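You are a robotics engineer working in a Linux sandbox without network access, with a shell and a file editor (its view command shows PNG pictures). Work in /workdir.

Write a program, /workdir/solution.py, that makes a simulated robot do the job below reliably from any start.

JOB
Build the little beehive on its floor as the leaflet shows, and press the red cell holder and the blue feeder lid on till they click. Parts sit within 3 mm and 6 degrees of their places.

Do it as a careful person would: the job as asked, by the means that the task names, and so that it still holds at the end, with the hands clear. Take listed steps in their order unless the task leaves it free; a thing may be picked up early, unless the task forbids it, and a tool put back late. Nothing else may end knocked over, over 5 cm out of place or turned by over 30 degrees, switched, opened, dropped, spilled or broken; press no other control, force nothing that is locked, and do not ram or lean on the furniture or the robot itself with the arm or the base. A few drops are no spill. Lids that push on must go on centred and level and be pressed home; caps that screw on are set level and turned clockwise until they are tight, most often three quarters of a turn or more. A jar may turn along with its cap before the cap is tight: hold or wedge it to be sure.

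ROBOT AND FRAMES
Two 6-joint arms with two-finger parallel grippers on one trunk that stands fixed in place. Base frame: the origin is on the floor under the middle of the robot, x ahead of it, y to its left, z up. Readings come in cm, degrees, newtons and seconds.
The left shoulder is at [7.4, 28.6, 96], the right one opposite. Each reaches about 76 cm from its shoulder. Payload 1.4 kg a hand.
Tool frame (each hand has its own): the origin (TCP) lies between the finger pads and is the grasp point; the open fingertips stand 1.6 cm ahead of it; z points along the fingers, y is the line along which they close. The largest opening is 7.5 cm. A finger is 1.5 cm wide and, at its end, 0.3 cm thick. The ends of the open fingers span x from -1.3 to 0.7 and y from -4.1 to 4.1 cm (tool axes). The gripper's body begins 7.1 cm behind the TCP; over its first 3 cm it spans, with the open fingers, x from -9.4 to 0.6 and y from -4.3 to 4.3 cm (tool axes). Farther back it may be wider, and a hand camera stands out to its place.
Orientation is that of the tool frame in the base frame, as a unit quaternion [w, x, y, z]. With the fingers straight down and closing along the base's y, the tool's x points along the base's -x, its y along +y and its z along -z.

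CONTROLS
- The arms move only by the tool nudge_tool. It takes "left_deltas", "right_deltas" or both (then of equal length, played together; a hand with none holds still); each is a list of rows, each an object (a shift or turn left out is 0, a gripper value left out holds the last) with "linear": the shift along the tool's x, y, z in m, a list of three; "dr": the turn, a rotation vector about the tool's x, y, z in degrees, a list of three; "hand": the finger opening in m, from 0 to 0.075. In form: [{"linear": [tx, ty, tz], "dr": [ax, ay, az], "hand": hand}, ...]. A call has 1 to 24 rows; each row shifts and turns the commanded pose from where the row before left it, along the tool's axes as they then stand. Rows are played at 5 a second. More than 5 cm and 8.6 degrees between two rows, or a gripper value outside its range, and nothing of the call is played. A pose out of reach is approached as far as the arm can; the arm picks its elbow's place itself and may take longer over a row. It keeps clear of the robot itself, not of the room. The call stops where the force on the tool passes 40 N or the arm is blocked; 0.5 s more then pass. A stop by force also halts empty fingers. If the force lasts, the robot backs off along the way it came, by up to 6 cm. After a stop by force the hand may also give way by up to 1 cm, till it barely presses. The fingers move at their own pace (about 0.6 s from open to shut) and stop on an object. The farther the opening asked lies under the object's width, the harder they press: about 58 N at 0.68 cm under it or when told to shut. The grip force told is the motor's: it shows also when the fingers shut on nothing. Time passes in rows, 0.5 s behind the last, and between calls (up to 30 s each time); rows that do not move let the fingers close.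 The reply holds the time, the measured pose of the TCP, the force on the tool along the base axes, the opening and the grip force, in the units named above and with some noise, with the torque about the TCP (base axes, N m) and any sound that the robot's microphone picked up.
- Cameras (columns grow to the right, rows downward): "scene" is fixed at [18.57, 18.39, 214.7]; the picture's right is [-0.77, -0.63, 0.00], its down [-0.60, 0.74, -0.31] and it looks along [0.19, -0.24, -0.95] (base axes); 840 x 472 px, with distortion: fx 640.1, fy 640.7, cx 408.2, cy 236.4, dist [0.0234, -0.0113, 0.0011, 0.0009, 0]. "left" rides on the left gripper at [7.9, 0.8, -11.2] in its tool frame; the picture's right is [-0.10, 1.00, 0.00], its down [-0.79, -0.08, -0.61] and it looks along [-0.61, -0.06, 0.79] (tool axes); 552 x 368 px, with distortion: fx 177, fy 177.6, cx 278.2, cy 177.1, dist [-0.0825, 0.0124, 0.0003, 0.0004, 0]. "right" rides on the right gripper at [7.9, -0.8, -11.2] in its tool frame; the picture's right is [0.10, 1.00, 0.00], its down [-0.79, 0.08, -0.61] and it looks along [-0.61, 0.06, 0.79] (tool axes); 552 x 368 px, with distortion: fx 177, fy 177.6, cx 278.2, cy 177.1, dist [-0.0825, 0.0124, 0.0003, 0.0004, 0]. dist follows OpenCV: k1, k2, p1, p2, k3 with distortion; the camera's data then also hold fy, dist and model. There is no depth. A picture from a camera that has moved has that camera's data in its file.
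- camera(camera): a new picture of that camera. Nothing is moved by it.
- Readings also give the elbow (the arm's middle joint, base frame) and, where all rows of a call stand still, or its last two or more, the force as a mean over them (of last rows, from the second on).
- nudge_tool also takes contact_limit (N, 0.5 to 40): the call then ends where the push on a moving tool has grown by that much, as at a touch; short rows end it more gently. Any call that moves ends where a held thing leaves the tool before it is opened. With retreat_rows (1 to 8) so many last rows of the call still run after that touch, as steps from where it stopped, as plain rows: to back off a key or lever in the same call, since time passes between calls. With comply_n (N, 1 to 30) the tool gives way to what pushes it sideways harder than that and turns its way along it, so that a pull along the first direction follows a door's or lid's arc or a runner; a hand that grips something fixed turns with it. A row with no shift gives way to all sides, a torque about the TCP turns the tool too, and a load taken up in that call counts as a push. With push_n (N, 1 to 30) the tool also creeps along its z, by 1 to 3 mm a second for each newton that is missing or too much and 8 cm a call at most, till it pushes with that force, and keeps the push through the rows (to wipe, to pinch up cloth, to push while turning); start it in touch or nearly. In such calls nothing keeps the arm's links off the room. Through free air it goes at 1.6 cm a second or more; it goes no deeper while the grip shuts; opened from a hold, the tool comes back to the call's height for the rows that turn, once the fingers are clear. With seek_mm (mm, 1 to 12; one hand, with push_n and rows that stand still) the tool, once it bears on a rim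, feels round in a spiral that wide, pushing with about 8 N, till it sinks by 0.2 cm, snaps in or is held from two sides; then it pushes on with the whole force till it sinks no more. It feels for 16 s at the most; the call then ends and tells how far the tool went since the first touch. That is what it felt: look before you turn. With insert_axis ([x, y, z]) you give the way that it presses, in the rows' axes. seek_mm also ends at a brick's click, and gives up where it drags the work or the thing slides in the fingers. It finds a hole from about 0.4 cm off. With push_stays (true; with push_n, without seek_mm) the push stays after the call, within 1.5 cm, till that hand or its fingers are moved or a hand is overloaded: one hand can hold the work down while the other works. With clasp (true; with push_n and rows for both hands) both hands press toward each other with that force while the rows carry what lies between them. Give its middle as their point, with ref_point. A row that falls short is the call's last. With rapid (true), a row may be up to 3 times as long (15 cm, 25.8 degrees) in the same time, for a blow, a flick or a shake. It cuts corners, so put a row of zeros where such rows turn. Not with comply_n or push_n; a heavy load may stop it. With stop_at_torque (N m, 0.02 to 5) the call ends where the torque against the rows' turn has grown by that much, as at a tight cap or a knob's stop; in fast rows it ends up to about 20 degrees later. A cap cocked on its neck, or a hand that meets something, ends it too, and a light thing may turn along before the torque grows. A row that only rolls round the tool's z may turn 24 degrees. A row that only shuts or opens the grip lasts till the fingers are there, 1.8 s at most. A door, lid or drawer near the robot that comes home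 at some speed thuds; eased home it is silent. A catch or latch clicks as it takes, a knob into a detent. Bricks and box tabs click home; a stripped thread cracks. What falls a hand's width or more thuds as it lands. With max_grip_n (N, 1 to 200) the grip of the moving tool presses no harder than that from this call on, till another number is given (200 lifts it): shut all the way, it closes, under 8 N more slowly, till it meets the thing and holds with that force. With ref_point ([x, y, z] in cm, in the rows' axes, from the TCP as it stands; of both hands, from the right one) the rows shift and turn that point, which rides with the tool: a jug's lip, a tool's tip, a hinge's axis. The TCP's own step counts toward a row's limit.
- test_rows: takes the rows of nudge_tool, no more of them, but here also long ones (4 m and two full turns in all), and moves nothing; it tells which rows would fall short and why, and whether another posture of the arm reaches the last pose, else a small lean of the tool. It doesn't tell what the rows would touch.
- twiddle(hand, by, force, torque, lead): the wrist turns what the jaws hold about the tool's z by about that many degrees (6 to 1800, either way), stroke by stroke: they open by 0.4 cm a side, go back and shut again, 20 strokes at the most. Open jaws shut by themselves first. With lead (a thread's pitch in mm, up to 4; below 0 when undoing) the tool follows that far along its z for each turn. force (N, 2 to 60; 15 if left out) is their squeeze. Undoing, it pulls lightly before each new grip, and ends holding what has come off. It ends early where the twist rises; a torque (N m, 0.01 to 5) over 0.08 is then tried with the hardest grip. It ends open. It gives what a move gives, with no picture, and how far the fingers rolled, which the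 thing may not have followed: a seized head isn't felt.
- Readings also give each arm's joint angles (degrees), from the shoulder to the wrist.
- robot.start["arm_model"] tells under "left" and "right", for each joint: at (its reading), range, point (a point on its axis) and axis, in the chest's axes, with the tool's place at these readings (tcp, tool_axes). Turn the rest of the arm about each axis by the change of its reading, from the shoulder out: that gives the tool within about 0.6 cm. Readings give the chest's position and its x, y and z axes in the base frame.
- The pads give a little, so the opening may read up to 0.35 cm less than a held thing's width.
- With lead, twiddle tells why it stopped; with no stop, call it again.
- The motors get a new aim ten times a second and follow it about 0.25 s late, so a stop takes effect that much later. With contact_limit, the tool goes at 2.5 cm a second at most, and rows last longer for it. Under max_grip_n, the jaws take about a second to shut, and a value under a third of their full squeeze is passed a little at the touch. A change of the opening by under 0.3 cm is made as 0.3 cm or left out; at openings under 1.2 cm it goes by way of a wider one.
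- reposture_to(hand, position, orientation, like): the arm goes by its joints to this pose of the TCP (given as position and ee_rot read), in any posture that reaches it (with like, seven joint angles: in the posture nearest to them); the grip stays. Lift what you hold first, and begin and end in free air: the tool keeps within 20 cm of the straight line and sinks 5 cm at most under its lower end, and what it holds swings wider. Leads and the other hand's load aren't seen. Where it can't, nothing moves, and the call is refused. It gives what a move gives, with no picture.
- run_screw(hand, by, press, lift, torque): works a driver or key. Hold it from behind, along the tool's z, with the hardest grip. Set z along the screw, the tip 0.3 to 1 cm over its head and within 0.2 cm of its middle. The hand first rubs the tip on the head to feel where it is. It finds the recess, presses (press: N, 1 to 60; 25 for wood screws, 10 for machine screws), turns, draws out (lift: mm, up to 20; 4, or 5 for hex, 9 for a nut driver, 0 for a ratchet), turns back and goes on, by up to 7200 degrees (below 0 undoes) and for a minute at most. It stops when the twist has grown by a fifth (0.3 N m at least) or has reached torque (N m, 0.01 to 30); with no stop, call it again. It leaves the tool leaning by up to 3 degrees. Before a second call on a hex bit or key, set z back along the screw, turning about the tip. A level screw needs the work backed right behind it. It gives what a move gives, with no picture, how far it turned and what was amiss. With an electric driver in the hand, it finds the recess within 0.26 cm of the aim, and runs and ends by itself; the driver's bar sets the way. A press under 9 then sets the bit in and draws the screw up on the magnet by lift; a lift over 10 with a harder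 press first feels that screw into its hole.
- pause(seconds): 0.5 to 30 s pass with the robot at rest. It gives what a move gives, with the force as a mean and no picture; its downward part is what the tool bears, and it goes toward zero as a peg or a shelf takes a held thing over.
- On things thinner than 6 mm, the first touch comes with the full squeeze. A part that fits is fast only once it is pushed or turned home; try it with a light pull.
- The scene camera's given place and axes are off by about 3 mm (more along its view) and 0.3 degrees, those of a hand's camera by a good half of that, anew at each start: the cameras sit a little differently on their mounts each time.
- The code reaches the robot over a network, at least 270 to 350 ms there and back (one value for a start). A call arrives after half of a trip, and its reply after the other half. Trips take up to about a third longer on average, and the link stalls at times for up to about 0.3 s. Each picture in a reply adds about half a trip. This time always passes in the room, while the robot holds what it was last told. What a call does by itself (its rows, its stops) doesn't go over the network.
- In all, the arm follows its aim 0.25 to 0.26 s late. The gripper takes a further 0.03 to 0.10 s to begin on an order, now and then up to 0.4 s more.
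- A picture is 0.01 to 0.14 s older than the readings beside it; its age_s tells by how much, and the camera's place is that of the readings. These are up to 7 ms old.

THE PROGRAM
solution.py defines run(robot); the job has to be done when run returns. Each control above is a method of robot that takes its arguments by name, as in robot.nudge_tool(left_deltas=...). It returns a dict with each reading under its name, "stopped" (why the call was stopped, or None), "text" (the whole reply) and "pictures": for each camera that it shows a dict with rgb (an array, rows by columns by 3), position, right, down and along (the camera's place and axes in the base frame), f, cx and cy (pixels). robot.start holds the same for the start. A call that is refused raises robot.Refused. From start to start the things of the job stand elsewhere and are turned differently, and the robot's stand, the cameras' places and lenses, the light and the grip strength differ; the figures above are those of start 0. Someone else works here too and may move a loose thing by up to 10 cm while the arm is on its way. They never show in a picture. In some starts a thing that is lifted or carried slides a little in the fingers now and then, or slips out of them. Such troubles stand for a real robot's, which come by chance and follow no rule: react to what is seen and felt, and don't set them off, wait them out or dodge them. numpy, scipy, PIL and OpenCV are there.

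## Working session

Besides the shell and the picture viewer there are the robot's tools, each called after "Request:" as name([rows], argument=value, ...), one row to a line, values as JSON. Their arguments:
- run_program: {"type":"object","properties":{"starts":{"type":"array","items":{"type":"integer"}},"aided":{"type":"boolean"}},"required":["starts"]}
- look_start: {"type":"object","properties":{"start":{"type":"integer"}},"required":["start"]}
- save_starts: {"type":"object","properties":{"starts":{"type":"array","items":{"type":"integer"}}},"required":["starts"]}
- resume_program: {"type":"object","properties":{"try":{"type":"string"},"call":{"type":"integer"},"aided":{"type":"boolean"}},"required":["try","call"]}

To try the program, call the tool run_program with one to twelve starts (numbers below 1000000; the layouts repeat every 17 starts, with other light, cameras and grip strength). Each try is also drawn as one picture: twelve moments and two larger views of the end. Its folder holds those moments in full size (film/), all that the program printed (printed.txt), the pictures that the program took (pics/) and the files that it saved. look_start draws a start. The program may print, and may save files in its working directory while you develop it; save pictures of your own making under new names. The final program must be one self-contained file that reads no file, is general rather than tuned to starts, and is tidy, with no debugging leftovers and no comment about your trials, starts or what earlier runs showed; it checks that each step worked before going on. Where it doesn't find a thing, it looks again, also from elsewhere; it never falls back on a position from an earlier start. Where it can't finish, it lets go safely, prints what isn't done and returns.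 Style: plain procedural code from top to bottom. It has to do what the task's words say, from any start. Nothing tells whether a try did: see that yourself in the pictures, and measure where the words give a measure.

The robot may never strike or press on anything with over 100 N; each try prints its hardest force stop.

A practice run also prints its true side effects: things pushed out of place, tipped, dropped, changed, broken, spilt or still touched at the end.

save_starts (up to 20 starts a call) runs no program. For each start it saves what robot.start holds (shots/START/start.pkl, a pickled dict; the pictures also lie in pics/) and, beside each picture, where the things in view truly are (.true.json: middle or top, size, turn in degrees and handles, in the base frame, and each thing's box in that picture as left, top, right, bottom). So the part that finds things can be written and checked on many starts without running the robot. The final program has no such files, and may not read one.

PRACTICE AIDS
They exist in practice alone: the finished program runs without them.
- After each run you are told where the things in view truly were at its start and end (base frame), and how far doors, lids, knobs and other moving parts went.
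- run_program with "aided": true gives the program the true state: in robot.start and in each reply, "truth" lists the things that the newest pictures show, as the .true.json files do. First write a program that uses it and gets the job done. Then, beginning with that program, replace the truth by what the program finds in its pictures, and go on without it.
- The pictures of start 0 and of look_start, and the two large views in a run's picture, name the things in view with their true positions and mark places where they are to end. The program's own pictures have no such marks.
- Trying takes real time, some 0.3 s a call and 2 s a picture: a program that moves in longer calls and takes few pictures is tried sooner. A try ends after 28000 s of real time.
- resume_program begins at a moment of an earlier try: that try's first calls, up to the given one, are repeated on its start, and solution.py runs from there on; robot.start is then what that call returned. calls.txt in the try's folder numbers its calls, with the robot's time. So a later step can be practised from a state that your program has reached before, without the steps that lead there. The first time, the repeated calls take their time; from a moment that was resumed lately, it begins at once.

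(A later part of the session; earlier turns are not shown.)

```bash
cd /workdir && cat src/k_job.py
```

```text
# ---------------------------------------------------------------------------------------------------- picking, placing

HOVER = 4.5         # above a grasp
POISE = 0.45        # above a rim
MOST_SETBACKS = 10  # with one part


def reach_for(robot, name, goal):
    """Brings a hand to above a part, for a grasp that also suits the goal. Returns the plan."""
    for _ in range(3):
        plan = plan_grasp(name, goal)
        if not plan:
            break
        go_to(robot, plan["hand"], shifted(z=HOVER) @ where(name) @ plan["grasp"], plan["opening"])
        try:
            look(robot, [plan["hand"]], rest_spreads(name, 1))
        except Trouble:
            if WORLD[name]["parent"] in PARTS:      # it has come off its seat
                forget(name)
            raise
        if lifting_strain(plan["hand"], name, where(name) @ plan["grasp"]) < BARRED:
            return plan
        lift(robot, plan["hand"], 3.5, gently=False)
    raise Trouble(f"no hand can take the {name}")


def take_hold(robot, name, goal):
    """Shuts a hand on a part. Returns the plan of the grasp."""
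    plan = reach_for(robot, name, goal)
    hand, grasp = plan["hand"], plan["grasp"]
    glide(robot, hand, shifted(z=2.2) @ where(name) @ grasp, twist=0.7)
    look(robot, [hand], rest_spreads(name, 0.3))
    glide(robot, hand, where(name) @ grasp, twist=0.7)
    off = step_between(where(name) @ grasp, where(hand)) * (1, 0, 1, 0, 1, 0)
    set_grip(robot, hand, 0)
    if not -0.6 < ARMS[hand]["opening"] - plan["width"] < 0.4 + plan["slant"] / 25:
        set_grip(robot, hand, plan["opening"])
        UNSURE.add(name)
        raise Trouble(f"the fingers missed the {name}")
    put(name, where(hand) @ inverse(plan["square"] @ stepped(off)), hand)
    ARMS[hand]["width"] = ARMS[hand]["opening"]
    return plan


def pick(robot, name, goal):
    """Takes a part up."""
    sunk = WORLD[name]["parent"] is not None
    plan = take_hold(robot, name, goal)
    lift(robot, plan["hand"], max(3.5, sunk * (PARTS[name]["lift"] + 1.5)), gently=sunk)
    look(robot, [plan["hand"]], {name: slip_spread(name, 1) + plan["slant"] / 4 * np.repeat((0.02, 1), 3)})


def nearest_turn(name, goal):
    """The goal, turned so that the part, which looks the same then, has the least turning left to do."""
    turn = yaw_of(inverse(goal) @ where(name))
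    return goal @ turned(z=turn - wrapped(turn, 1e-3 if PARTS[name]["round"] else 360 / len(PARTS[name]["turns"])))


def miss_of(name, frame, goal, key=TCP):
    """How far a part at this pose is off the goal, in the seat's axes, at each of its ends at the key's height."""
    reach = SHAPES[name]["high"] * (1, 1, 0) * (0.7 if PARTS[name]["round"] else 1)
    ends, goal = key + corners((-1, 1), (-1, 1), (0,)) * reach, nearest_turn(name, goal)
    off = (carried(frame, ends) - carried(goal, ends)) @ goal[:3, :3]
    return np.c_[np.tile(off.mean(axis=0)[:2], (4, 1)), off[:, 2]] if PARTS[name]["round"] else off


def carry_over(robot, name, goal):
    """Carries a held part to above the goal. Returns how far above."""
    hand, height, tool = holder_of(name), max(PARTS[name]["lift"], 1.5) + 2, best_placing(name, goal)[1]
    if hand_room(tool, ARMS[hand]["width"], others_than(name)) < -0.6:
        raise Trouble(f"there is no room for the hand with the {name}")
    go_to(robot, hand, shifted(z=height) @ tool)
    return height


def let_go(robot, name, carrier):
    """Opens the hand as far as there is room, and lifts it off the part."""
    hand = holder_of(name)
    put(name, where(name), carrier)
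    width, others = ARMS[hand]["width"], others_than(name)
    gap = max((2.2, 1.4, 1.0, 0.6), key=lambda gap: min(hand_room(where(hand), width + gap, others), 0.35) + gap / 50)
    set_grip(robot, hand, width + gap)
    if abs(where(hand)[2, 1]) > 0.7:        # one finger is under the part
        steer(robot, hand, where(hand) @ shifted(x=-2.5))
    lift(robot, hand, HOVER)


def set_down(robot, name, spot, by_feel=False):
    """Takes a part to a pose on the table; by feel, it lets go wherever the part comes to bear."""
    if spot is None:
        raise Trouble(f"there is no room for the {name}")
    if not holder_of(name):
        pick(robot, name, spot)
    hand = holder_of(name)
    carry_over(robot, name, spot)
    spot = nearest_turn(name, spot)
    if not by_feel:
        look(robot, [hand], {name: slip_spread(name, 1)})
        glide(robot, hand, shifted(z=0.5) @ tool_for(name, spot), twist=1.0, within=0.5)
    sink(robot, hand, shifted(z=-0.3) @ tool_for(name, spot), twist=1.0)
    if not by_feel and carried(where(name), SHAPES[name]["points"])[:, 2].min() > TABLE + 0.6:
        raise Trouble(f"the {name} won't come down to the table")
    let_go(robot, name, None)
    put(name, settled(name, nearest_turn(name, spot)))
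    if look(robot, [hand], rest_spreads(name, 0.6)) < STEADY and len(RESTS[name]) > 1:
        UNSURE.add(name)
        raise Trouble(f"the {name} may have tipped over")


# ----------------------------------------------------------------------------------------------------------- building

def watch(robot, name, scale=0.4):
    """Looks with both hands' cameras at a held part and at what it is to go on."""
    look(robot, HANDS, {name: slip_spread(name, scale), **carrier_spreads(PARTS[name]["carrier"], scale)})


def key_point(name, rim):
    return carried(WORLD[name]["pose"], rim["key"])


def twist_of(name, rim):
    return 3.0 if PARTS[name]["round"] else 28 * rim["play"].min() / SHAPES[name]["high"][:2].max()


def over_seat(name, height, offset=(0, 0)):
    """The tool's pose with the held part so far off its seat."""
    return tool_for(name, shifted(*offset, height) @ nearest_turn(name, seat_of(name)))


def shoulder_turn(name, rim, drop):
    """The change of the shoulder alone that lowers a held part by drop. No other move is as steady."""
    return -drop / point_rates(holder_of(name), key_point(name, rim))[2, 1] * SHOULDER


def height_over(name, rim):
    return where(name)[2, 3] - seat_of(name)[2, 3] - rim["height"]


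def miss_at_rim(name, rim, offset):
    """How far aside a held part would pass the rim if the shoulder lowered it, as a share of its play."""
    hand = holder_of(name)
    tool = true_tool(hand, ARMS[hand]["joints"] + shoulder_turn(name, rim, height_over(name, rim)))
    off = miss_of(name, tool @ WORLD[name]["pose"], shifted(*offset) @ seat_of(name), rim["key"])
    return length(off[:, :2] / rim["play"]).max()


def is_poised(name, rim, offset, share):
    return miss_at_rim(name, rim, offset) < share and 0 < height_over(name, rim) < POISE + 0.45


def poise(robot, name, rim, offset):
    """Brings a held part to just above a rim, where the shoulder alone will take it in."""
    hand, lead = holder_of(name), learnt_lead(holder_of(name))
    for _ in range(4):
        rates = point_rates(hand, key_point(name, rim))
        rates[:2] = seat_of(name)[:2, :2].T @ (rates[:2] - np.outer(rates[:2, 1] / rates[2, 1], rates[2]))
        rates /= np.array([*rim["play"] / 3, 0.16, 1.0, 1.0, twist_of(name, rim)])[:, None]
        wanted = joints_to_read(hand, over_seat(name, rim["height"], offset)) + shoulder_turn(name, rim, -POISE)
        change = best_change(hand, rates, wanted - ARMS[hand]["joints"], rim["roomy"])
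        if change.any():
            creep(robot, hand, change, rim["roomy"], rim["roomy"])
        if has_clicked() or is_poised(name, rim, offset, 0.75):
            return
    ARMS[hand].update(lead)


def is_past(name, rim):
    """Whether a part has gone in. One that has to be pressed in need only be centred."""
    off = miss_of(name, where(name), seat_of(name), rim["key"])
    return off[:, 2].max() < rim["height"] - rim["depth"] or PARTS[name]["clicks"] and length(off[:, :2]).max() < 0.15


def pass_rim(robot, name, rim):
    """Lines a held part up over a rim and lowers it past; where it catches, it tries again a little aside."""
    hand = holder_of(name)
    for attempt in range(5):
        offset = 0.06 * max(attempt - 1, 0) ** 0.7 * np.array([np.cos(2.4 * attempt), np.sin(2.4 * attempt)])
        if attempt or height_over(name, rim) > POISE + 0.6:
            above = over_seat(name, rim["height"] + POISE + 0.25)
            glide(robot, hand, above, key_point(name, rim), twist_of(name, rim), 0.35)
            watch(robot, name)
        for _ in range(3):
            if not (has_clicked() or is_poised(name, rim, offset, 0.9)):
                poise(robot, name, rim, offset)
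                watch(robot, name)
        for _ in range(2):
            if not has_clicked():
                drop = max(height_over(name, rim) + rim["depth"], 0.12) + 0.38
                creep(robot, hand, shoulder_turn(name, rim, drop), free=False)
                watch(robot, name)
            if has_clicked() or is_past(name, rim):
                return
    raise Trouble(f"the {name} won't go in")


def press_home(robot, hand):
    """Presses down, harder and harder, till something clicks. The jolt of that may stop the arm."""
    load, lowest = held_by(hand), where(hand)[2, 3] - 1.8
    try:
        for force in range(8, 36, 3):
            if not HEARD and where(hand)[2, 3] > lowest:
                bear_down(robot, hand, force)
    except Trouble:
        if held_by(hand) != load:
            raise


def pull_roof(robot, hand, hook, shifts):
    """Hooks the open fingers behind the roof's handle and pulls it across the table. They slide up the handle as they
    pull, so it stops before they come off."""
    go_to(robot, hand, shifted(z=HOVER) @ where("roof") @ shifts[1] @ hook, HOOK_OPENING)
    look(robot, [hand], rest_spreads("roof", 1))
    glide(robot, hand, shifted(z=2.5) @ where("roof") @ hook, twist=0.7, within=0.4)
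    look(robot, [hand], rest_spreads("roof", 0.3))
    sink(robot, hand, shifted(z=-0.2) @ where("roof") @ hook, twist=0.7)
    start = where("roof")
    for shift in shifts[1:]:
        steer(robot, hand, shifted(z=-0.6) @ start @ shift @ hook, twist=0.7, free=False)
        _, drawn, risen = into(start, where(hand)[:3, 3]) - hook[:3, 3]
        put("roof", start @ shifted(y=drawn - risen * hook[1, 2] / hook[2, 2]))
        if risen > 0.8:
            break
    lift(robot, hand, HOVER)
    if look(robot, [hand], rest_spreads("roof", 2)) < PLAIN:
        raise Trouble("the roof hasn't come along")


def take_for_seat(robot, name):
    """Takes a part up for its seat. Where no grasp suits both places well, it is first brought elsewhere."""
    for _ in range(6):
        pull = name == "roof" and name in free_parts() and seating_cost(name) > REGRASP and plan_pull()
        if not pull:
            break
        pull_roof(robot, *pull)
    for _ in range(3):
        cost = seating_cost(name)
        spot = None if cost < REGRASP else choose_spot(name, where("floor"))
        if spot is None or cost < min(fetching_cost(name, spot, where("floor")) + 6, BARRED / 2):
            break
        set_down(robot, name, spot)
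    if not holder_of(name):
        pick(robot, name, seat_of(name))


def lower_in(robot, name):
    """Takes a part to its seat in the hive and lowers it in."""
    part, last_rim = PARTS[name], PARTS[name]["rims"][-1]
    take_for_seat(robot, name)
    hand = holder_of(name)
    height = carry_over(robot, name, seat_of(name))
    travel(robot, other_hand(hand), plan_watch(hand, name, height), 7.5)
    watch(robot, name, 1)
    if part["lift"] > part["rims"][0]["height"] + 3:
        glide(robot, hand, over_seat(name, part["lift"] - 0.5), key_point(name, last_rim), twist_of(name, last_rim))
        watch(robot, name)
    for rim in part["rims"]:
        pass_rim(robot, name, rim)
    sink(robot, hand, over_seat(name, 0), key_point(name, last_rim), twist_of(name, last_rim))


def put_in(robot, name):
    """Brings a part to its seat, presses it if it is to click, and lets go. One that has been pressed in vain may be
    stuck fast, so it is only taken hold of anew."""
    part = PARTS[name]
    try:
        if part["clicks"] and WORLD[name]["parent"] == part["carrier"] and is_past(name, part["rims"][-1]):
            take_hold(robot, name, seat_of(name))
        else:
            lower_in(robot, name)
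        if part["clicks"]:
            press_home(robot, holder_of(name))
    except Trouble:
        if not (has_clicked() and holder_of(name)):
            raise
    if part["clicks"]:
        bear_down(robot, holder_of(name), 0)
    let_go(robot, name, part["carrier"])


def sits_right(name):
    """Whether a part is down on its seat. A frame is hard to see in the box, but is either down or well off."""
    rim, leeway = PARTS[name]["rims"][-1], 2 if name in IN_STAND else 1
    off = miss_of(name, where(name), seat_of(name), rim["key"]) / leeway
    centred = length(off.mean(axis=0)[:2]) < 0.35 and length(off[:, :2]).max() < 0.65
    return centred and off[:, 2].max() < max(0.3, rim["height"] / 3)


def build_in(robot, name):
    """Brings a part to its seat and makes sure that it sits there. It is then reckoned in the hive's own turn."""
    clicks = PARTS[name]["clicks"]
    if not has_clicked():
        put_in(robot, name)
        look(robot, HANDS, rest_spreads(name, 1))
    if not (has_clicked() if clicks else sits_right(name)):
        raise Trouble(f"the {name} doesn't sit right")
    seat, play = seat_of(name), np.array([0.2, 0.2, 0, 0, 0, 2]) * (not clicks)
    off = step_between(seat, where(name) @ inverse(nearest_turn(name, seat)) @ seat)
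    put(name, seat @ stepped(np.clip(off, -play, play)), PARTS[name]["carrier"])
    BUILT.extend(part for part in ORDER if part in family(name))
    HEARD.clear()


def prepare_site(robot):
    """Puts the floor where both arms can work on it, after setting aside the small parts that lie there."""
    site, in_way = choose_site()
    for name in in_way:
        set_down(robot, name, choose_spot(name, site))
    if not np.allclose(site, where("floor"), atol=0.3):
        set_down(robot, "floor", site)


def back_off(robot):
    """Raises the hands clear of everything, with what they hold."""
    for hand in HANDS:
        bear_down(robot, hand, 0)
        for step in range(4):
            if not is_clear(hand):
                lift(robot, hand, 3.5, gently=step == 0)


def free_hands(robot, but=None, by_feel=False):
    """Sets down on the table what the hands hold, but for one part."""
    for name in set(filter(holder_of, things())) - {but}:
        set_down(robot, name, choose_spot(name, where("floor")), by_feel)


def tidy_up(robot):
    """Stands on the table again the parts that have tipped over or come to lie on something, from the top down."""
    for name in sorted(free_parts(), key=lambda name: -where(name)[2, 3]):
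        for moves in itertools.count():
            if name in UNSURE or not is_standing(name):
                free_hands(robot)
                inspect(robot, name)
            if name not in free_parts() or is_standing(name):
                break
            if moves == 3:
                raise Trouble(f"the {name} won't stand")
            UNSURE.add(name)
            set_down(robot, name, choose_spot(name, where("floor")))
        UNSURE.discard(name)


def withdraw(robot):
    """Leaves the work with the hands empty and parked."""
    for attempt in range(4):
        try:
            if attempt or len(BUILT) < len(ORDER):
                back_off(robot)
            if attempt < 3:
                free_hands(robot, by_feel=attempt > 0)
            for hand in HANDS:
                park(robot, hand)
            return
        except (Trouble, robot.Refused) as trouble:
            print("Setback:", trouble)


def run(robot):
    wake_arms(robot)
    prepared, troubled, setbacks = False, False, 0
    while len(BUILT) < len(ORDER) and setbacks < MOST_SETBACKS:
        try:
            if troubled:
                back_off(robot)
            if troubled or not TABLE_TINT or ORDER[len(BUILT)] not in things():
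                survey(robot)
            name = ORDER[len(BUILT)]
            for lost in {"floor", name} - set(things()):
                raise Trouble(f"the {lost} can't be found")
            tidy_up(robot)
            free_hands(robot, but=name if prepared and setbacks < 3 else None, by_feel=setbacks > 3)
            if not prepared:
                prepare_site(robot)
            prepared, troubled = True, False
            build_in(robot, name)
            setbacks = 0
            for hand in HANDS:
                SHUNNED[hand].clear()
        except Exception as trouble:
            print("Setback:", trouble)
            troubled, setbacks = True, setbacks + 1
            UNSURE.update({ORDER[len(BUILT)]} & set(SMALL))
            for hand in HANDS:
                SHUNNED[hand].append((ARMS[hand]["joints"], 4))
    withdraw(robot)
    if len(BUILT) < len(ORDER):
        print("Not done:", ", ".join(ORDER[len(BUILT):]))
```

```bash
cd /workdir && cat dev/press.py; cat dev/hook.py | head -80; ls runs | tail -20; diff -r src src_028 | head -200
```

```text
import sys,glob,re
for r in sorted(glob.glob('/workdir/runs/02[1357]_start*')):
    try: L=open(r+'/trace.txt').read().split('\n')
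    except: continue
    out=[];last=None;miss=None;plan=None;snap=False;z0=None
    for l in L:
        m=re.search(r'\| (holder|lid) n\d+.*?MISS \[([^\]]*)\]',l)
        if m: miss=(m[1],[float(x) for x in m[2].split()])
        m=re.search(r"plan (holder|lid) \('(\w+)', '[\d.]+ pitch (\d+)",l)
        if m: plan=m[2][0]+m[3]
        m=re.search(r'bear (\d+) \[([^\]]*)\] \[([^\]]*)\]',l)
        if m and m[1]!='0':
            z=float(m[3].split()[2])
            if m[1]=='8': z0=z
            last=(m[1],m[2].split(', ')[2],z0-z if z0 else 0)
        if 'heard: snap' in l or 'heard: click' in l: snap=True
        if '=== press_home' in l:
            out.append(f"{miss[0]} {plan} h{miss[1][2]:.2f} t{max(abs(miss[1][3]),abs(miss[1][4])):.1f} {'F%s/%s d%.1f'%last if last else '-'} {'OK' if snap else 'NO'}");snap=False;last=None
    if out: print(r[14:].replace('_start',' '),' | '.join(out))


# ---- development hooks
import pickle, time, copy, traceback
np.set_printoptions(precision=2, suppress=True, linewidth=200)
LOG = []; DEV = {'truth': {}, 'call': 0, 'pics': [], 't': 0, 'cpu': time.process_time(), 'max': 4, 'n': 0}
_TN={'hive floor':'floor','floor grille':'grille','entrance block':'block','brood box':'box','dummy board':'dummy','crown board':'crown','feeder dish':'dish','feeder cup':'cup','hive roof':'roof','queen cell holder':'holder','feeder lid':'lid','frame stand':'stand'}
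_txt = open('trace.txt', 'w')
def say(*a):
    print(f"[{DEV['call']} {DEV['t']:.0f}s]", *a, file=_txt, flush=True)
_STD = ('t:', 'left_', 'right_', 'chest ', 'left joints', 'right joints')
class Spy:
    def __init__(s, r): s.r = r; s.start = r.start; s.Refused = r.Refused
    def __getattr__(s, k):
        def f(**kw):
            DEV['call'] += 1
            try: r = getattr(s.r, k)(**kw)
            except s.Refused as e: say('REFUSED', k, e); raise
            if r.get('truth'): DEV['truth'] = r['truth']
            if k == 'camera':
                c = kw['camera']; DEV['pics'].append((DEV['call'], c, {a: b for a, b in r['pictures'][c].items() if a != 'rgb'}))
            elif k == 'test_rows':
                if 'short' in r['text'] and any('short' in a for a in r): say('TEST', r['text'][:400])
            else:
                DEV['t'] = r.get('t', DEV['t']); DEV['reply'] = r
                LOG.append(('call', DEV['call'], k, {a: b for a, b in r.items() if a not in ('text', 'pictures', 'truth')}, {h: ARMS[h]['command'] for h in HANDS}))
                if r['stopped']: say('STOPPED', k, r['stopped'])
                for l in r['text'].split('\n'):
                    if l.strip() and not l.startswith(_STD) and 'stops so far' not in l: say('TEXT', l[:300])
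            return r
        return f
def _state(): return copy.deepcopy((WORLD, ARMS, TABLE_TINT, BUILT))
def _wrap(name, after):
    f = globals()[name]
    def g(*a, **k):
        r = f(*a, **k); after(r, *a, **k); return r
    globals()[name] = g
_fit_views = fit_views
def fit_views(views, spreads, bold=1):
    s0 = _state(); t = time.process_time(); fit = _fit_views(views, spreads, bold); t = time.process_time() - t
    LOG.append(('look', DEV['call'], DEV['pics'][-len(views):], s0, _state(), spreads, fit, DEV['truth'], bold))
    out = f'look{"" if bold == 1 else " BOLD" + str(bold)} {t:.1f}s all {overall(fit):.2f}'
    for h in HANDS:
        d = step_between(s0[0][h]['pose'], where(h))
        if np.abs(d).max() > 1e-6: out += f' {h[0]}:{length(d[:3]):.2f},{length(d[3:]):.1f}'
    for n in spreads:
        d = step_between(s0[0][n]['pose'], WORLD[n]['pose']); c = colour_seen(views, n)
        out += f' | {n} n{fit[n][0]} s{fit[n][1]:.2f} c{c[1]:.2f} e{evidence(views, fit, n):.2f} d{length(d[:3]):.2f},{length(d[3:]):.1f}'
        if n in PARTS and PARTS[n]['carrier'] in things() and n not in BUILT:
            e = step_between(nearest_turn(n, seat_of(n)) @ shifted(*PARTS[n]['rims'][-1]['key']), where(n) @ shifted(*PARTS[n]['rims'][-1]['key']))
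            if length(e[:2]) < 3: out += f' MISS {e}'
    say(out); return fit
_creep = creep
def creep(robot, hand, change, free=True, run_up=False):
    b = copy.deepcopy(ARMS[hand]); r = _creep(robot, hand, change, free, run_up); c = ARMS[hand]
    LOG.append(('creep', DEV['call'], hand, change, b, copy.deepcopy(c), free, run_up))
    J = jacobian(hand, b['joints'])[:3]
    say('   creep', hand[0], 'RU' * run_up, 'ask', J @ change, 'got', J @ (c['joints'] - b['joints']), 'dq', change, 'err', c['joints'] - b['joints'] - change); return r
_wrap('find', lambda r, v, n, *a: say('find', n, len(v), f'{r:.2f}', WORLD[n]['parent'], where(n)[:3, 3], f'{yaw_of(where(n)):.0f} tilt {tilt_of(where(n)):.0f}'))
_wrap('plan_grasp', lambda r, n, *a, **k: say('plan', n, r and (r['hand'], f"{r['cost']:.1f} pitch {180 - tilt_of(r['grasp']):.0f} open {r['opening']} {r['slant']}")))
_wrap('find_swing', lambda r, v, n: say('swing', n, r))
_wrap('take_aim', lambda r, v, h: say('aim', h, f'{r:.2f}'))
_wrap('choose_site', lambda r: say('site', r[0][:3, 3], yaw_of(r[0]), r[1]))
_wrap('travel', lambda r, ro, h, g, *a, **k: say('travel', h, np.round(g), 'err', ARMS[h]['joints'] - g))
_wrap('set_grip', lambda r, ro, h, o, *a, **k: say('grip', h, o, ARMS[h]['opening'], DEV['reply'][h + '_grasp_force']))
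_wrap('bear_down', lambda r, ro, h, f: say('bear', f, r[h + '_contact_force'], where(h)[:3, 3]))
_wrap('poise', lambda r, ro, n, rim, o: say(f'poised {n} miss {miss_at_rim(n, rim, o):.3f} h {height_over(n, rim):.2f}'))
_wrap('survey', lambda r, *a, **k: LOG.append(('ground', DEV['call'], copy.deepcopy(GROUND), _state())))
_wrap('stay_put', lambda r, ro, h, re: say('RESYNC', h))
def _done(tag):
    def f(r, ro, n=None, *a, **k):
        say(f'=== {tag} {n} {r}', where('roof')[:3, 3] if tag == 'pull_roof' else '')
        if tag == 'build_in': pickle.dump(LOG, open('log.pkl', 'wb'))
    return f
for _n in ('pull_roof', 'pick', 'pass_rim', 'press_home', 'set_down', 'build_in'): _wrap(_n, _done(_n))
class _Abort(BaseException): pass
_print = print
def print(*a, **k):
    if a and a[0] == 'Setback:' and not isinstance(a[1], Trouble): say('EXCEPTION', ''.join(traceback.format_exception(a[1]))); DEV['n'] += 1
    _print(*a, **k)
027_start54
027_start58
028_start200
028_start201
028_start202
028_start203
028_start204
028_start205
028_start206
028_start207
028_start208
028_start209
030_start202
030_start211
030_start212
030_start215
030_start219
030_start220
030_start223
030_start229
diff -r src/f_parts.py src_028/f_parts.py
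73c73
< def make_part(fold, weight, holds, carrier=None, seat=(0, 0, 0), rims=(make_rim(0),), lift=0.0, clicks=False, flat=90):
---
> def make_part(fold, weight, holds, carrier=None, seat=(0, 0, 0), rims=(make_rim(0),), lift=0.0, clicks=False):
75,78c75,76
<     (x, y, z, heading, width). lift: from how high it has to come straight down. flat: the pitch from which on the
<     hand's camera sees it too nearly edge-on."""
<     grasps = [(grasp_at(*hold, pitch), width,
<                ((pitch - 10) / 20 if clicks else pitch / 55) ** 2 + 3 * (width > 6.5) + max(pitch - flat, 0))
---
>     (x, y, z, heading, width). lift: from how high it has to come straight down."""
>     grasps = [(grasp_at(*hold, pitch), width, ((pitch - 10) / 20 if clicks else pitch / 55) ** 2 + 3 * (width > 6.5))
103,107c101
<     "roof": make_part(2, 3.0, [(x, 0, 6.45, 0, 2.0) for x in (0.5, 2)], "box", (0, 0, 8.55), [make_rim(1.45)], 5.3,
<                       flat=45)}
< HOOKS = [turned(z=turn) @ grasp_at(0, 1.35 + 1.4 * np.tan(np.radians(pitch)), 6.35, 90, pitch)
<          for turn in (0, 180) for pitch in np.arange(15, 53, 7.5)]      # the fingers down behind the roof's handle
< HOOK_OPENING = 4.0
---
>     "roof": make_part(2, 3.0, [(x, 0, 6.45, 0, 2.0) for x in (0.5, 2)], "box", (0, 0, 8.55), [make_rim(1.45)], 5.3)}
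diff -r src/h_plan.py src_028/h_plan.py
300,301c300
<     """The poses that a part can have on the free table, off the hive's site, and their costs. The table beside the kit
<     is trusted less: something shiny there may look like bare table."""
---
>     """The poses that a part can have on the free table, off the hive's site, and their costs."""
309,311c308
<     kit = np.concatenate([carried(where(part), SHAPES[part]["points"])[:, 1] for part in others_than("leaflet")])
<     beside = spots[:, 1, 3] - np.clip(spots[:, 1, 3], kit.min(), kit.max())
<     costs += np.maximum(reach - EASY_REACH, 0) ** 2 / 3 + beside ** 2 / 12
---
>     costs += np.maximum(reach - EASY_REACH, 0) ** 2 / 3
353,371d349
<     return best[1]
< 
< 
< def plan_pull():
<     """The hand, the hook and the shifts, in the roof's axes, with which the roof is best pulled nearer across the
<     table. None unless that makes it easier to take."""
<     best, others = (min(seating_cost("roof"), BARRED / 2) - 2, None), others_than("roof")
<     for hand, hook, steps in itertools.product(HANDS, HOOKS, range(2, 10)):
<         shifts = np.array([shifted(y=-2.5 * step * np.sign(hook[1, 3])) for step in range(steps + 1)])
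<         way = where("roof") @ shifts
<         cost = strain(hand, np.vstack([way, shifted(z=2.5) @ way]) @ hook).max()
<         if cost < BARRED:
<             points = spread_over(way[1:], footprint("roof", 0.3))
<             gap = min(gaps_to(other, where(other), points).min() for other in others)
<             cost = cost / 5 + 4 * hook[1, 2] ** 2 + steps / 5 + table_cost(points, 4).max() + BARRED * (gap < 1.5)
<         if cost < best[0]:
<             cost += max(crowding(hand, tool, HOOK_OPENING, others) for tool in way @ hook)
<             cost += fetching_cost("roof", way[-1], where("floor"))
<             best = min(best, (cost, (hand, hook, shifts)), key=lambda pair: pair[0])
diff -r src/k_job.py src_028/k_job.py
210,229d209
< def pull_roof(robot, hand, hook, shifts):
<     """Hooks the open fingers behind the roof's handle and pulls it across the table. They slide up the handle as they
<     pull, so it stops before they come off."""
<     go_to(robot, hand, shifted(z=HOVER) @ where("roof") @ shifts[1] @ hook, HOOK_OPENING)
<     look(robot, [hand], rest_spreads("roof", 1))
<     glide(robot, hand, shifted(z=2.5) @ where("roof") @ hook, twist=0.7, within=0.4)
<     look(robot, [hand], rest_spreads("roof", 0.3))
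<     sink(robot, hand, shifted(z=-0.2) @ where("roof") @ hook, twist=0.7)
<     start = where("roof")
<     for shift in shifts[1:]:
<         steer(robot, hand, shifted(z=-0.6) @ start @ shift @ hook, twist=0.7, free=False)
<         _, drawn, risen = into(start, where(hand)[:3, 3]) - hook[:3, 3]
<         put("roof", start @ shifted(y=drawn - risen * hook[1, 2] / hook[2, 2]))
<         if risen > 0.8:
<             break
<     lift(robot, hand, HOVER)
<     if look(robot, [hand], rest_spreads("roof", 2)) < PLAIN:
<         raise Trouble("the roof hasn't come along")
< 
< 
231,236c211
<     """Takes a part up for its seat. Where no grasp suits both places well, it is first brought elsewhere."""
<     for _ in range(6):
<         pull = name == "roof" and name in free_parts() and seating_cost(name) > REGRASP and plan_pull()
<         if not pull:
<             break
<         pull_roof(robot, *pull)
---
>     """Takes a part up for its seat. Where no grasp suits both places well, it is first set down elsewhere."""
373c348
<             free_hands(robot, but=name if prepared and setbacks < 3 else None, by_feel=setbacks > 3)
---
>             free_hands(robot, but=name if prepared else None)
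```

```bash
cd /workdir && cat src/h_plan.py
```

```text
# ----------------------------------------------------------------------------------------------------------- planning
# Choices are weighed by costs; BARRED or more means that it can't be done.

BARRED = 100.0
REGRASP = 14.0          # above this cost a part is set down and taken anew, where that is cheaper
REST = {"left": np.array([15.0, -32, 110, 78, 0, 0]), "right": np.array([-15.0, -32, 110, 78, 0, 0])}
WAY_ROOM = 3.5          # that a brisk move keeps from everything
EASY_REACH = 54.0       # from a shoulder, across the table
MOST_INWARD = 72.0      # the swing at which an arm meets the trunk
SHUNNED = {hand: [] for hand in HANDS}      # postures in which a step has failed, each with its cost
OPENINGS = {}                               # what best_opening has worked out
TRUNK = make_shape([(-20, 14, -50, 50, 0, 97), (-20, 12, -14, 14, 97, 160)], spacing=20)


def skin(hulls, spacing):
    """Points all over these convex pieces."""
    points = []
    for face in np.vstack([hull["faces"] for hull in hulls]):
        count = int(np.ceil(length(face - np.roll(face, 1, axis=0)).max() / spacing))
        points += [(i, j, count - i - j) @ face / count for i in range(count + 1) for j in range(count + 1 - i)]
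    points = np.array(points)
    spread = np.unique(np.round(points / spacing), axis=0, return_index=True)[1]
    return np.vstack([points[spread]] + [hull["corners"] for hull in hulls])


FINGER_SKIN = np.vstack([skin(FINGER_HULLS[:1], 0.5), skin(FINGER_HULLS[1:], 1.2)])
PALM_SKIN = skin(PALM_HULLS + CAMERA_HULLS, 2.0)
ROUGH_SKINS = skin(FINGER_HULLS, 4.0), skin(PALM_HULLS + CAMERA_HULLS, 4.0)
HAND_CORNERS = np.vstack([PALM_HULLS[0]["corners"], CAMERA_HULLS[0]["corners"]])
LINK_SKINS = {index: skin([LINK_HULLS[index]], spacing) for index, spacing in ((2, 6.0), (3, 3.5))}
HAND_MARGINS = np.r_[np.tile(0.07 * (1.6 - FINGER_SKIN[:, 2]), 2), np.full(len(PALM_SKIN), 1.0)]


def hand_points(opening, finger=FINGER_SKIN, palm=PALM_SKIN):
    finger = finger + (0, opening / 2, 0)
    return np.vstack([finger, finger * (1, -1, 1), palm])


def hand_room(tool, opening, names):
    """The least room, up to 1 cm, that the hand has beyond its margins."""
    points = carried(tool, hand_points(opening))
    room = min(1.0, np.min(points[:, 2] - np.minimum(HAND_MARGINS, 0.75)) - TABLE + 0.1)
    for name in names:
        local = into(where(name), points)
        near = outside_bounds(SHAPES[name], local) < HAND_MARGINS + room
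        if near.any():
            room = min(room, np.min(depth_outside(SHAPES[name], local[near]) - HAND_MARGINS[near]))
    return room


def crowding(hand, tool, opening, names):
    """The cost of the nearness of a hand and its forearm to these things."""
    room = hand_room(tool, opening, names)
    if room < -0.15:
        return BARRED * (1 - room)
    frames = joint_frames(hand, joints_to_read(hand, tool))
    forearm = np.vstack([carried(frames[index], points) for index, points in LINK_SKINS.items()])
    gap = min([gaps_to(name, where(name), forearm) for name in names] + [forearm[:, 2].min() - TABLE])
    return BARRED if gap < 1.5 else 8 * max(0.3 - room, 0) + 1 - room + max(4 - gap, 0)


def strain(hand, tools, placing=False):
    """The cost of tool poses for the arm's joints and for coming near to the trunk or the table. A stretched arm is
    unsteady, which matters most in placing."""
    joints = joints_to_read(hand, tools)
    room = np.minimum(joints - JOINT_LOW, JOINT_HIGH - joints)
    room[..., 0] = np.minimum(room[..., 0], MOST_INWARD + joints[..., 0] * np.sign(ARM_FOOT[hand][1]))
    nearest = np.min(tools[..., ::2, :3] @ HAND_CORNERS.T, axis=-1) + tools[..., ::2, 3]
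    room = np.concatenate([room, nearest - (TRUNK["high"][0], TABLE)], axis=-1)
    tight = np.maximum(1 - room[..., :7] / (40, 40, 60, 18, 70, 35, 10), 0)
    stretched = (60 if placing else 8) * np.maximum(1 - room[..., 2] / 40, 0) ** 2
    shunned = sum(cost * np.maximum(1 - length(joints - posture) / 30, 0) for posture, cost in SHUNNED[hand])
    barred = BARRED * (room < (5, 5, 16, 4, 8, 6, 3.5, 0.5)).any(axis=-1) + 5 * (room[..., 6] < 5.2)
    return tight ** 2 @ (3, 3, 6, 2, 3, 3, 5) + stretched + shunned + barred


def lifting_strain(hand, name, tools, placing=False):
    """The cost of holding a part with these tool poses and of lifting it from there."""
    lifted = strain(hand, shifted(z=max(PARTS[name]["lift"], 2.5) + 2) @ tools)
    rolled = is_round(name) & (np.abs(tools[..., 2, 1]) > 0.3)
    return strain(hand, tools, placing) + np.where(lifted < BARRED, lifted / 2, lifted) + BARRED * rolled


def grasp_strain(hand, name, frames, placing=False):
    """The cost of holding a part at these poses, for each of its grasps, in the turn that suits the arm best."""
    part = PARTS[name]
    tools = frames[..., None, None, :, :] @ part["turns"][:, None] @ part["grasps"]
    return lifting_strain(hand, name, tools, placing).min(axis=-2) + part["costs"]


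def holder_of(name):
    return WORLD[name]["parent"] if WORLD[name]["parent"] in HANDS else None


def tool_for(name, frame):
    """The pose of the tool that brings the part it holds to this pose."""
    return frame @ inverse(WORLD[name]["pose"])


def rough_cost(name, starts, goals):
    """The cost of taking a part from start to goal poses in one grasp, whatever stands in the way."""
    costs = [0.6 * grasp_strain(hand, name, starts) + grasp_strain(hand, name, goals, True) for hand in HANDS]
    return np.min(costs, axis=(0, -1))


def others_than(name):
    return [other for other in things() if name not in lineage(other)]


def slanted(grasps, up, skew, lean):
    """The grasps, turned about the way up and leant aside, with the fingertips kept in their place."""
    out = turned(*up * skew) @ grasps @ turned(x=lean)
    out[..., 3] += (grasps - out) @ (0, 0, 1.6, 1)
    return out


def best_opening(hand, tool, width, slant):
    """The cost of a hand's nearness to things as it stands round a part, and the opening for that."""
    key = hash((hand, tool.tobytes(), width, *(where(name).tobytes() for name in things())))
    if key not in OPENINGS:
        wide = min(width + 2.4 + slant / 15, 7.5)
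        OPENINGS[key] = min((crowding(hand, tool, opening, things()) + wide - opening, opening)
                            for opening in np.maximum(wide - np.array([0, 0.8, 1.4]), width + 0.7))
    return OPENINGS[key]


def best_grasp(name, goal, slants=((0, 0),)):
    """The best plan to take a part, to the goal if one is given, with one of these pairs of skew and lean; None if
    there is none. A part that is taken at a slant comes to lie squarely in the fingers."""
    part = PARTS[name]
    square = part["turns"][:, None] @ part["grasps"]
    grasps = np.concatenate([slanted(square, where(name)[2, :3], *slant) for slant in slants], axis=1)
    slant_of, widths = np.repeat(np.abs(slants), len(part["widths"]), axis=0), np.tile(part["widths"], len(slants))
    own_costs = np.tile(part["costs"], len(slants)) + slant_of @ (1 / 6, 1 / 4)
    square = np.tile(square, (1, len(slants), 1, 1))
    tools = where(name) @ grasps, where(name) @ grasps if goal is None else goal @ square
    costs = [np.array([lifting_strain(hand, name, tools[end], end) + own_costs for hand in HANDS]) for end in (0, 1)]
    openings = {}
    while True:
        totals = 0.6 * costs[0].min(axis=1) + costs[1].min(axis=1)
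        side, index = np.unravel_index(totals.argmin(), totals.shape)
        if totals[side, index] >= BARRED / 2:
            return None
        keys = [(end, side, costs[end][side, :, index].argmin(), index) for end in (0, 1)]
        hand, width, slant = HANDS[side], widths[index], slant_of[index].sum()
        if all(key in openings for key in keys):
            return {"cost": totals[side, index], "hand": hand, "opening": openings[keys[0]], "width": width,
                    "grasp": grasps[keys[0][2], index], "square": square[keys[0][2], index], "slant": slant}
        end, _, way, _ = key = next(key for key in keys if key not in openings)
        tool = tools[end][way, index]
        if end == 0:
            cost, openings[key] = best_opening(hand, tool, width, slant)
        else:
            cost, openings[key] = crowding(hand, tool, width + 0.7, others_than(name)), None
        costs[end][side, way, index] += cost


def best_placing(name, goal):
    """The cost and the tool's pose to put a held part at the goal, in the turn that suits the arm best."""
    hand, tools = holder_of(name), tool_for(name, goal @ PARTS[name]["turns"])
    costs = lifting_strain(hand, name, tools, True)
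    costs += [crowding(hand, tool, ARMS[hand]["width"] + 0.7, others_than(name)) for tool in tools]
    return costs.min(), tools[costs.argmin()]


def plan_grasp(name, goal=None):
    """The hand, grasp and opening to take a part to the goal; at a slant only if no hand can take it squarely."""
    if name not in loose_things() or best_grasp(name, None):
        return best_grasp(name, goal)
    skews = [0] if is_standing(name) and is_round(name) else range(-45, 46, 15)
    return best_grasp(name, goal, list(itertools.product(skews, (0, -7, 7, -14, 14))))


def moving_cost(name, goal):
    """The cost of bringing a part to the goal in one grasp, from the hand or from where it lies."""
    if holder_of(name):
        return best_placing(name, goal)[0]
    plan = plan_grasp(name, goal)
    return plan["cost"] if plan else BARRED


def seating_cost(name):
    """The cost of bringing a part to its seat in one square grasp."""
    if holder_of(name):
        return best_placing(name, seat_of(name))[0]
    plan = best_grasp(name, seat_of(name))
    return plan["cost"] if plan else BARRED


def fetching_cost(name, spot, site, upright_spots=()):
    """The cost of taking a part from this spot to its seat, with the hive at that site built up to it. If it lies on
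    its side there, the cost of standing it up at one of the upright spots."""
    now, cost = dict(WORLD), 0
    put(name, spot)
    if not is_standing(name):
        cost = min((moving_cost(name, upright) for upright in upright_spots), default=BARRED)
    elif name in ORDER:
        put("floor", site)
        for earlier in ORDER[len(BUILT):ORDER.index(name)]:
            put(earlier, seat_of(earlier), PARTS[earlier]["carrier"])
        cost = seating_cost(name)
    WORLD.update(now)
    return cost


def footprint(name, margin, on_side=False):
    """Points all over a part's outline on the table, in its own axes."""
    low, high = SHAPES[name]["low"] - margin, SHAPES[name]["high"] + margin
    x, y, z = (np.linspace(low[i], high[i], int((high[i] - low[i]) / 1.5) + 2) for i in range(3))
    return corners(x, y, z if on_side else (0.5,))


def table_poses(xs, ys, turns):
    return np.array([shifted(x, y, TABLE) @ turned(z=turn) for x, y, turn in corners(xs, ys, turns)])


def spread_over(frames, points):
    return np.einsum("nij,mj->nmi", frames[:, :3, :3], points) + frames[:, None, :3, 3]


def gaps_to(name, frame, points):
    """How near each set of points comes to a thing at that pose."""
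    return outside_bounds(SHAPES[name], into(frame, points)).min(axis=-1)


def table_cost(points, room):
    """The cost of each set of points for lying off the table, or with less than this room from anything unknown."""
    known = known_cells(things()) | GROUND["ours"]
    clear = (known | (off_table(CELLS) > -1.5)).reshape(90, -1).astype(np.uint8)
    clear = cv2.morphologyEx(clear, cv2.MORPH_CLOSE, np.ones((3, 3)))
    gaps = cell_values(cv2.distanceTransform(clear, cv2.DIST_L2, 5), points).min(axis=-1)
    free = (cell_values(known, points) & (off_table(points) < -0.5)).all(axis=-1)
    return BARRED * ~free + np.maximum(room - gaps, 0) ** 2 / 4


def site_points(sites):
    """The table that the hive needs at these poses of its floor."""
    return spread_over(sites, np.vstack([footprint("floor", 0.3), footprint("roof", 0.3)]))


def unlike(frames, costs, shift, turn):
    """The indices of these poses by rising cost, leaving out what is barred and what is much like an earlier one."""
    costs, turns = costs.copy(), np.array([yaw_of(frame) for frame in frames])
    while costs.size and costs.min() < BARRED:
        index = costs.argmin()
        near = length((frames - frames[index])[:, :2, 3]) < shift
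        costs[near & (abs(wrapped(turns - turns[index])) < turn)] = np.inf
        yield index


def building_cost(site, set_aside):
    """The cost of all grasps that it takes to build the hive at a site, with some small parts taken out of the way."""
    now = dict(WORLD)
    for name in set_aside:
        forget(name)
    cost = 0 if np.allclose(site, where("floor")) else moving_cost("floor", site)
    put("floor", site)
    for name in ORDER:
        if cost < BARRED:
            direct = seating_cost(name) if name in things() else BARRED
            put(name, seat_of(name), PARTS[name]["carrier"])
            regrasp = 2 if name in set_aside else 5 if name in SMALL else 12
            cost += direct if direct < REGRASP else min(direct, seating_cost(name) / 1.6 + regrasp)
    WORLD.update(now)
    return cost


def choose_site():
    """Where the hive is best built, and the small parts that lie in the way there."""
    sites = table_poses(np.arange(32, 60, 2), np.arange(-18, 15, 2), range(0, 360, 15))
    sites = np.vstack([where("floor")[None], sites])
    points, costs, in_way = site_points(sites), np.r_[0, np.full(len(sites) - 1, 4.0)], {}
    for name in others_than("floor"):
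        gaps = gaps_to(name, where(name), points)
        if name in SMALL:
            in_way[name] = gaps < 1.5
            costs += np.where(in_way[name], 2.5, 0.3 * np.maximum(4 - gaps, 0))
        elif WORLD[name]["parent"] is None:
            costs += np.where(gaps < 1, BARRED, 0.6 * np.maximum(4 - gaps, 0))
    costs[1:] += table_cost(points[1:], 8)
    costs[0] = min(costs[0], 10)
    rough, free = costs.copy(), np.flatnonzero(costs < BARRED)
    rough[free[1:]] += rough_cost("floor", sites[0], sites[free[1:]])
    for name in ("grille", "block", "box", FRAMES[0], FRAMES[2], "dummy", "crown", "lid", "roof"):
        seats = sites[free] @ seat_in_hive(name)
        at_seat = np.min([grasp_strain(hand, name, seats, True) for hand in HANDS], axis=(0, -1))
        direct = rough_cost(name, where(name), seats) if name in things() else at_seat
        rough[free] += np.minimum(direct, at_seat + 9) * (1.7 if name in IN_STAND else 1) / 1.5
    best = np.inf, 0
    for count, index in enumerate(itertools.islice(unlike(sites, rough, 5, 25), 30)):
        if count < 6 or best[0] > BARRED:
            cost = costs[index] + building_cost(sites[index], [name for name in in_way if in_way[name][index]])
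            best = min(best, (cost, index))
    return sites[best[1]], [name for name in in_way if in_way[name][best[1]]]


def free_spots(name, site, on_side=False):
    """The poses that a part can have on the free table, off the hive's site, and their costs. The table beside the kit
    is trusted less: something shiny there may look like bare table."""
    turns = np.arange(0, 360, 45) if on_side else np.arange(0, 360 / len(PARTS[name]["turns"]), 22.5)
    spots = table_poses(np.arange(22, 68, 2), np.arange(-46, 47, 2), turns) @ shifted(z=-TABLE) @ RESTS[name][on_side]
    points = spread_over(spots, footprint(name, 0.3, on_side)) * (1, 1, 0) + (0, 0, TABLE + 0.5)
    gaps = np.min([gaps_to(other, where(other), points) for other in others_than(name)]
                  + [gaps_to(other, site, points) - 1 for other in ("floor", "roof")], axis=0)
    reach = np.min([length(spots[:, :2, 3] - ARM_FOOT[hand][:2]) for hand in HANDS], axis=0)
    costs = table_cost(points, 14) + np.where(gaps > 1.5, 0.5 * np.maximum(7 - gaps, 0), BARRED)
    kit = np.concatenate([carried(where(part), SHAPES[part]["points"])[:, 1] for part in others_than("leaflet")])
    beside = spots[:, 1, 3] - np.clip(spots[:, 1, 3], kit.min(), kit.max())
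    costs += np.maximum(reach - EASY_REACH, 0) ** 2 / 3 + beside ** 2 / 12
    return spots[costs < BARRED], costs[costs < BARRED]


def righting_spots(name, site):
    """For each hand and each grasp on a tipped part, the best spot, if any, at which it can stand the part up."""
    part, (spots, costs), found = PARTS[name], free_spots(name, site), []
    spots, costs = (spots[:, None] @ part["turns"]).reshape(-1, 4, 4), np.repeat(costs, len(part["turns"]))
    for hand, index in itertools.product(HANDS, np.flatnonzero(part["costs"] == TIPPED_GRASP)):
        tools, opening = spots @ part["grasps"][index], part["widths"][index] + 0.7
        options = itertools.islice(unlike(spots, costs + lifting_strain(hand, name, tools, True), 3, 20), 100)
        roomy = (spots[option] for option in options if crowding(hand, tools[option], opening, others_than(name)) < 4)
        found += itertools.islice(roomy, 1)
    return np.reshape(found, (-1, 4, 4))


def choose_spot(name, site, on_side=False):
    """A free pose on the table, off the hive's site, that a part can be put at. Best is one from which it can be taken
    straight to its seat; else one that is unlike its present pose will do. None if there is no such pose. A tipped part
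    that can't be stood up at once goes on its side first."""
    part, hand = PARTS[name], holder_of(name)
    if not (hand or plan_grasp(name)):
        return None
    spots, costs = free_spots(name, site, on_side)
    goals = righting_spots(name, site) if on_side else site @ seat_in_hive(name)[None]
    if hand:
        rough = lifting_strain(hand, name, tool_for(name, spots[:, None] @ part["turns"]), True).min(axis=1)
    else:
        away = length((spots - where(name))[:, :2, 3])
        alike = np.abs(spots - where(name))[:, :2, :2].max(axis=(1, 2)) * (on_side or not part["round"]) + away / 12
        costs += 20 * (alike < 0.5)
        rough = np.minimum(rough_cost(name, where(name), spots), BARRED / 3 + away / 3)
    rough += rough_cost(name, spots[:, None], goals).min(axis=1, initial=BARRED / 4)
    best, most = (BARRED, None), BARRED / 3 * (1 + on_side / 2)
    for count, index in enumerate(itertools.islice(unlike(spots, costs + rough, 3, 20), 90)):
        if count < 12 or best[0] > most:
            cost = costs[index] + moving_cost(name, spots[index])
            if cost < best[0]:
                cost += min(fetching_cost(name, spots[index], site, goals), most)
                best = min(best, (cost, spots[index]), key=lambda pair: pair[0])
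    if best[1] is None and not on_side and tilt_of(where(name)) > 45 and len(RESTS[name]) > 1:
        return choose_spot(name, site, True)
    return best[1]


def plan_pull():
    """The hand, the hook and the shifts, in the roof's axes, with which the roof is best pulled nearer across the
    table. None unless that makes it easier to take."""
    best, others = (min(seating_cost("roof"), BARRED / 2) - 2, None), others_than("roof")
    for hand, hook, steps in itertools.product(HANDS, HOOKS, range(2, 10)):
        shifts = np.array([shifted(y=-2.5 * step * np.sign(hook[1, 3])) for step in range(steps + 1)])
        way = where("roof") @ shifts
        cost = strain(hand, np.vstack([way, shifted(z=2.5) @ way]) @ hook).max()
        if cost < BARRED:
            points = spread_over(way[1:], footprint("roof", 0.3))
            gap = min(gaps_to(other, where(other), points).min() for other in others)
            cost = cost / 5 + 4 * hook[1, 2] ** 2 + steps / 5 + table_cost(points, 4).max() + BARRED * (gap < 1.5)
        if cost < best[0]:
            cost += max(crowding(hand, tool, HOOK_OPENING, others) for tool in way @ hook)
            cost += fetching_cost("roof", way[-1], where("floor"))
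            best = min(best, (cost, (hand, hook, shifts)), key=lambda pair: pair[0])
    return best[1]


def other_hand(hand):
    return HANDS[hand == "left"]


def held_by(hand):
    return [name for name in things() if hand in lineage(name)]


def hand_and_load(hand):
    """Points on a hand and on what it holds, in the tool's axes."""
    tool = inverse(where(hand))
    load = [carried(tool @ where(name), SHAPES[name]["points"][::1 + len(SHAPES[name]["points"]) // 90])
            for name in held_by(hand)]
    return np.vstack([hand_points(ARMS[hand]["opening"] if load else 7.5, *ROUGH_SKINS)] + load)


def is_clear(hand):
    """Whether a hand and its load are well away from the table and the things on it."""
    points = carried(where(hand), hand_and_load(hand))
    gaps = [gaps_to(name, where(name), points) for name in things() if hand not in lineage(name)]
    return min(gaps + [points[:, 2].min() - TABLE]) > 2


def way_room(hand, postures, other_hulls):
    """For each posture: how near it comes to things, to the trunk and to the other arm, and how high it is above the
    table."""
    points = spread_over(np.array([true_tool(hand, joints) for joints in postures]), hand_and_load(hand))
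    frames = np.array([joint_frames(hand, joints) for joints in postures])
    whole = np.hstack([points] + [spread_over(frames[:, index], part) for index, part in LINK_SKINS.items()])
    to_things = [gaps_to(name, where(name), whole) for name in things() if hand not in lineage(name)]
    to_trunk = depth_outside(TRUNK, whole.reshape(-1, 3)).reshape(len(postures), -1).min(axis=1)
    to_arm = [(into(frame, whole) @ hull["planes"][:, :3].T + hull["planes"][:, 3]).max(axis=2).min(axis=1) - 1.5
              for hull, frame in other_hulls]
    swing = max(map(size_of, held_by(hand)), default=0) / 12        # how far a load may be off its way
    gaps = np.min(to_things + [to_trunk + 99], axis=0) - swing, to_trunk, np.min(to_arm, axis=0)
    return np.array(gaps), points[..., 2].min(axis=1) - TABLE


def way_cost(gaps, heights):
    touches = np.vstack([gaps, heights]) < 0.5
    return np.sum(np.maximum(WAY_ROOM - gaps, 0) ** 2) + 20 * touches.sum() + np.maximum(11 - heights, 0).sum() / 5


def postures_along(hand, corners_of_way, shift, turn):
    """Postures along straight joint moves, no more than about a shift and a turn of the tool apart."""
    postures = []
    for first, second in zip(corners_of_way, corners_of_way[1:]):
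        tools = [tool_at(hand, joints) for joints in np.linspace(first, second, 7)]
        steps = np.array([step_between(*pair) for pair in zip(tools, tools[1:])])
        count = 6 * max(length(steps[:, :3]).max() / shift, length(steps[:, 3:]).max() / turn)
        postures += list(np.linspace(first, second, max(1, int(np.ceil(count))) + 1)[1:])
    return postures


def plan_way(hand, goal):
    """The cost and the corners, in joint angles, of the clearest way from the arm's posture to the goal."""
    start, hulls = ARMS[hand]["joints"], robot_hulls(other_hand(hand))
    best = np.inf, None
    for first, second, drawn_in in sorted(itertools.product((0, 12, 28), (0, 12, 28), (0, 0.45)), key=sum):
        vias = [np.clip(end + rise * np.array([0, -1, 0, 1, 0, 0]), JOINT_LOW + 3, JOINT_HIGH - 3)
                for end, rise in ((start, first), (goal, second))]
        vias[1:1] = [(1 - drawn_in) * (vias[0] + vias[1]) / 2 + drawn_in * REST[hand]] if drawn_in else []
        effort = (first + second + 60 * drawn_in) / 20
        if effort < best[0]:
            way = [start, *vias, goal]
            gaps, heights = way_room(hand, [start, *postures_along(hand, way, 3, 12), goal], hulls)
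            gaps[1] += max(WAY_ROOM - gaps[1, [0, -1]].min(), 0)      # as near to the trunk as the ends are will do
            best = min(best, (effort + way_cost(gaps[:, 1:], heights[1:]), way), key=lambda pair: pair[0])
    return best


def assume(hand, joints):
    ARMS[hand]["joints"] = joints
    put(hand, true_tool(hand, joints))


def is_in_way(other, goal):
    """Whether the way of one arm to a posture would be clearer with the other arm parked."""
    hand, now = other_hand(other), ARMS[other]["joints"]
    cost = plan_way(hand, goal)[0]
    if cost < 1 or np.abs(now - REST[other]).max() < 5:
        return False
    assume(other, REST[other])
    cost -= plan_way(hand, goal)[0]
    assume(other, now)
    return cost > 1


def plan_watch(worker, name, drop):
    """The posture from which the other hand's camera best sees a part in the worker's hand come down by drop."""
    hand, now = other_hand(worker), {side: ARMS[side]["joints"] for side in HANDS}
    hulls, eye = robot_hulls(worker), where(hand + " camera")
    assume(worker, joints_to_read(worker, shifted(z=-drop) @ where(worker)))
    hulls += robot_hulls(worker)
    low, high = np.maximum(SHAPES[name]["low"], (-99, -99, PARTS[name]["rims"][-1]["key"][2])), SHAPES[name]["high"]
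    points = carried(where(name), corners(*np.linspace(low, np.minimum(high, (99, 99, low[2] + 2.5)), 4).T))
    target, best_range = points.mean(axis=0), 19 + 0.35 * length(high - low)
    options = corners(np.arange(-180, 180, 15), (25, 40, 55, 70), (-80, -40, 0, 40, 80))
    sights = np.tile([tool_pose(target, *option) for option in options], (4, 1, 1))
    ranges = np.repeat(best_range + np.array([0, 4, 9, 16]), len(options))
    tools = sights @ turned(y=6) @ shifted(*-WORLD[hand + " camera"]["pose"][:3, 3])
    tools[:, :3, 3] -= ranges[:, None] * sights[:, :3, 2]
    tools, ranges = np.vstack([tools, where(hand)[None]]), np.r_[ranges, length(target - eye[:3, 3])]
    lines = np.vstack([sights[:, :3, 2], unit(target - eye[:3, 3])])
    alike = lines @ unit(target - where(worker + " camera")[:3, 3])
    costs = strain(hand, tools) / 2 + np.abs(ranges - best_range) / 4 + 4 * alike ** 2 + 6 * (lines[:, 2] + 0.65) ** 2
    costs[-1] += -0.8 if lines[-1] @ eye[:3, 2] > 0.7 else BARRED
    best = BARRED / 2, REST[hand]
    for index in np.argsort(costs)[:300]:
        if costs[index] < best[0]:
            joints = joints_to_read(hand, tools[index])
            gaps, heights = way_room(hand, [joints], hulls)
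            if min(gaps.min(), heights[0] - 2) > 3:
                assume(hand, joints)
                hidden = robot_hides(hand + " camera", points) | things_hide(hand + " camera", points, loose_things())
                cost = costs[index] + 8 * hidden.mean() + 3 * way_cost(gaps - 1, heights)
                best = min(best, (cost, joints), key=lambda pair: pair[0])
    for side in HANDS:
        assume(side, now[side])
    return best[1]
```

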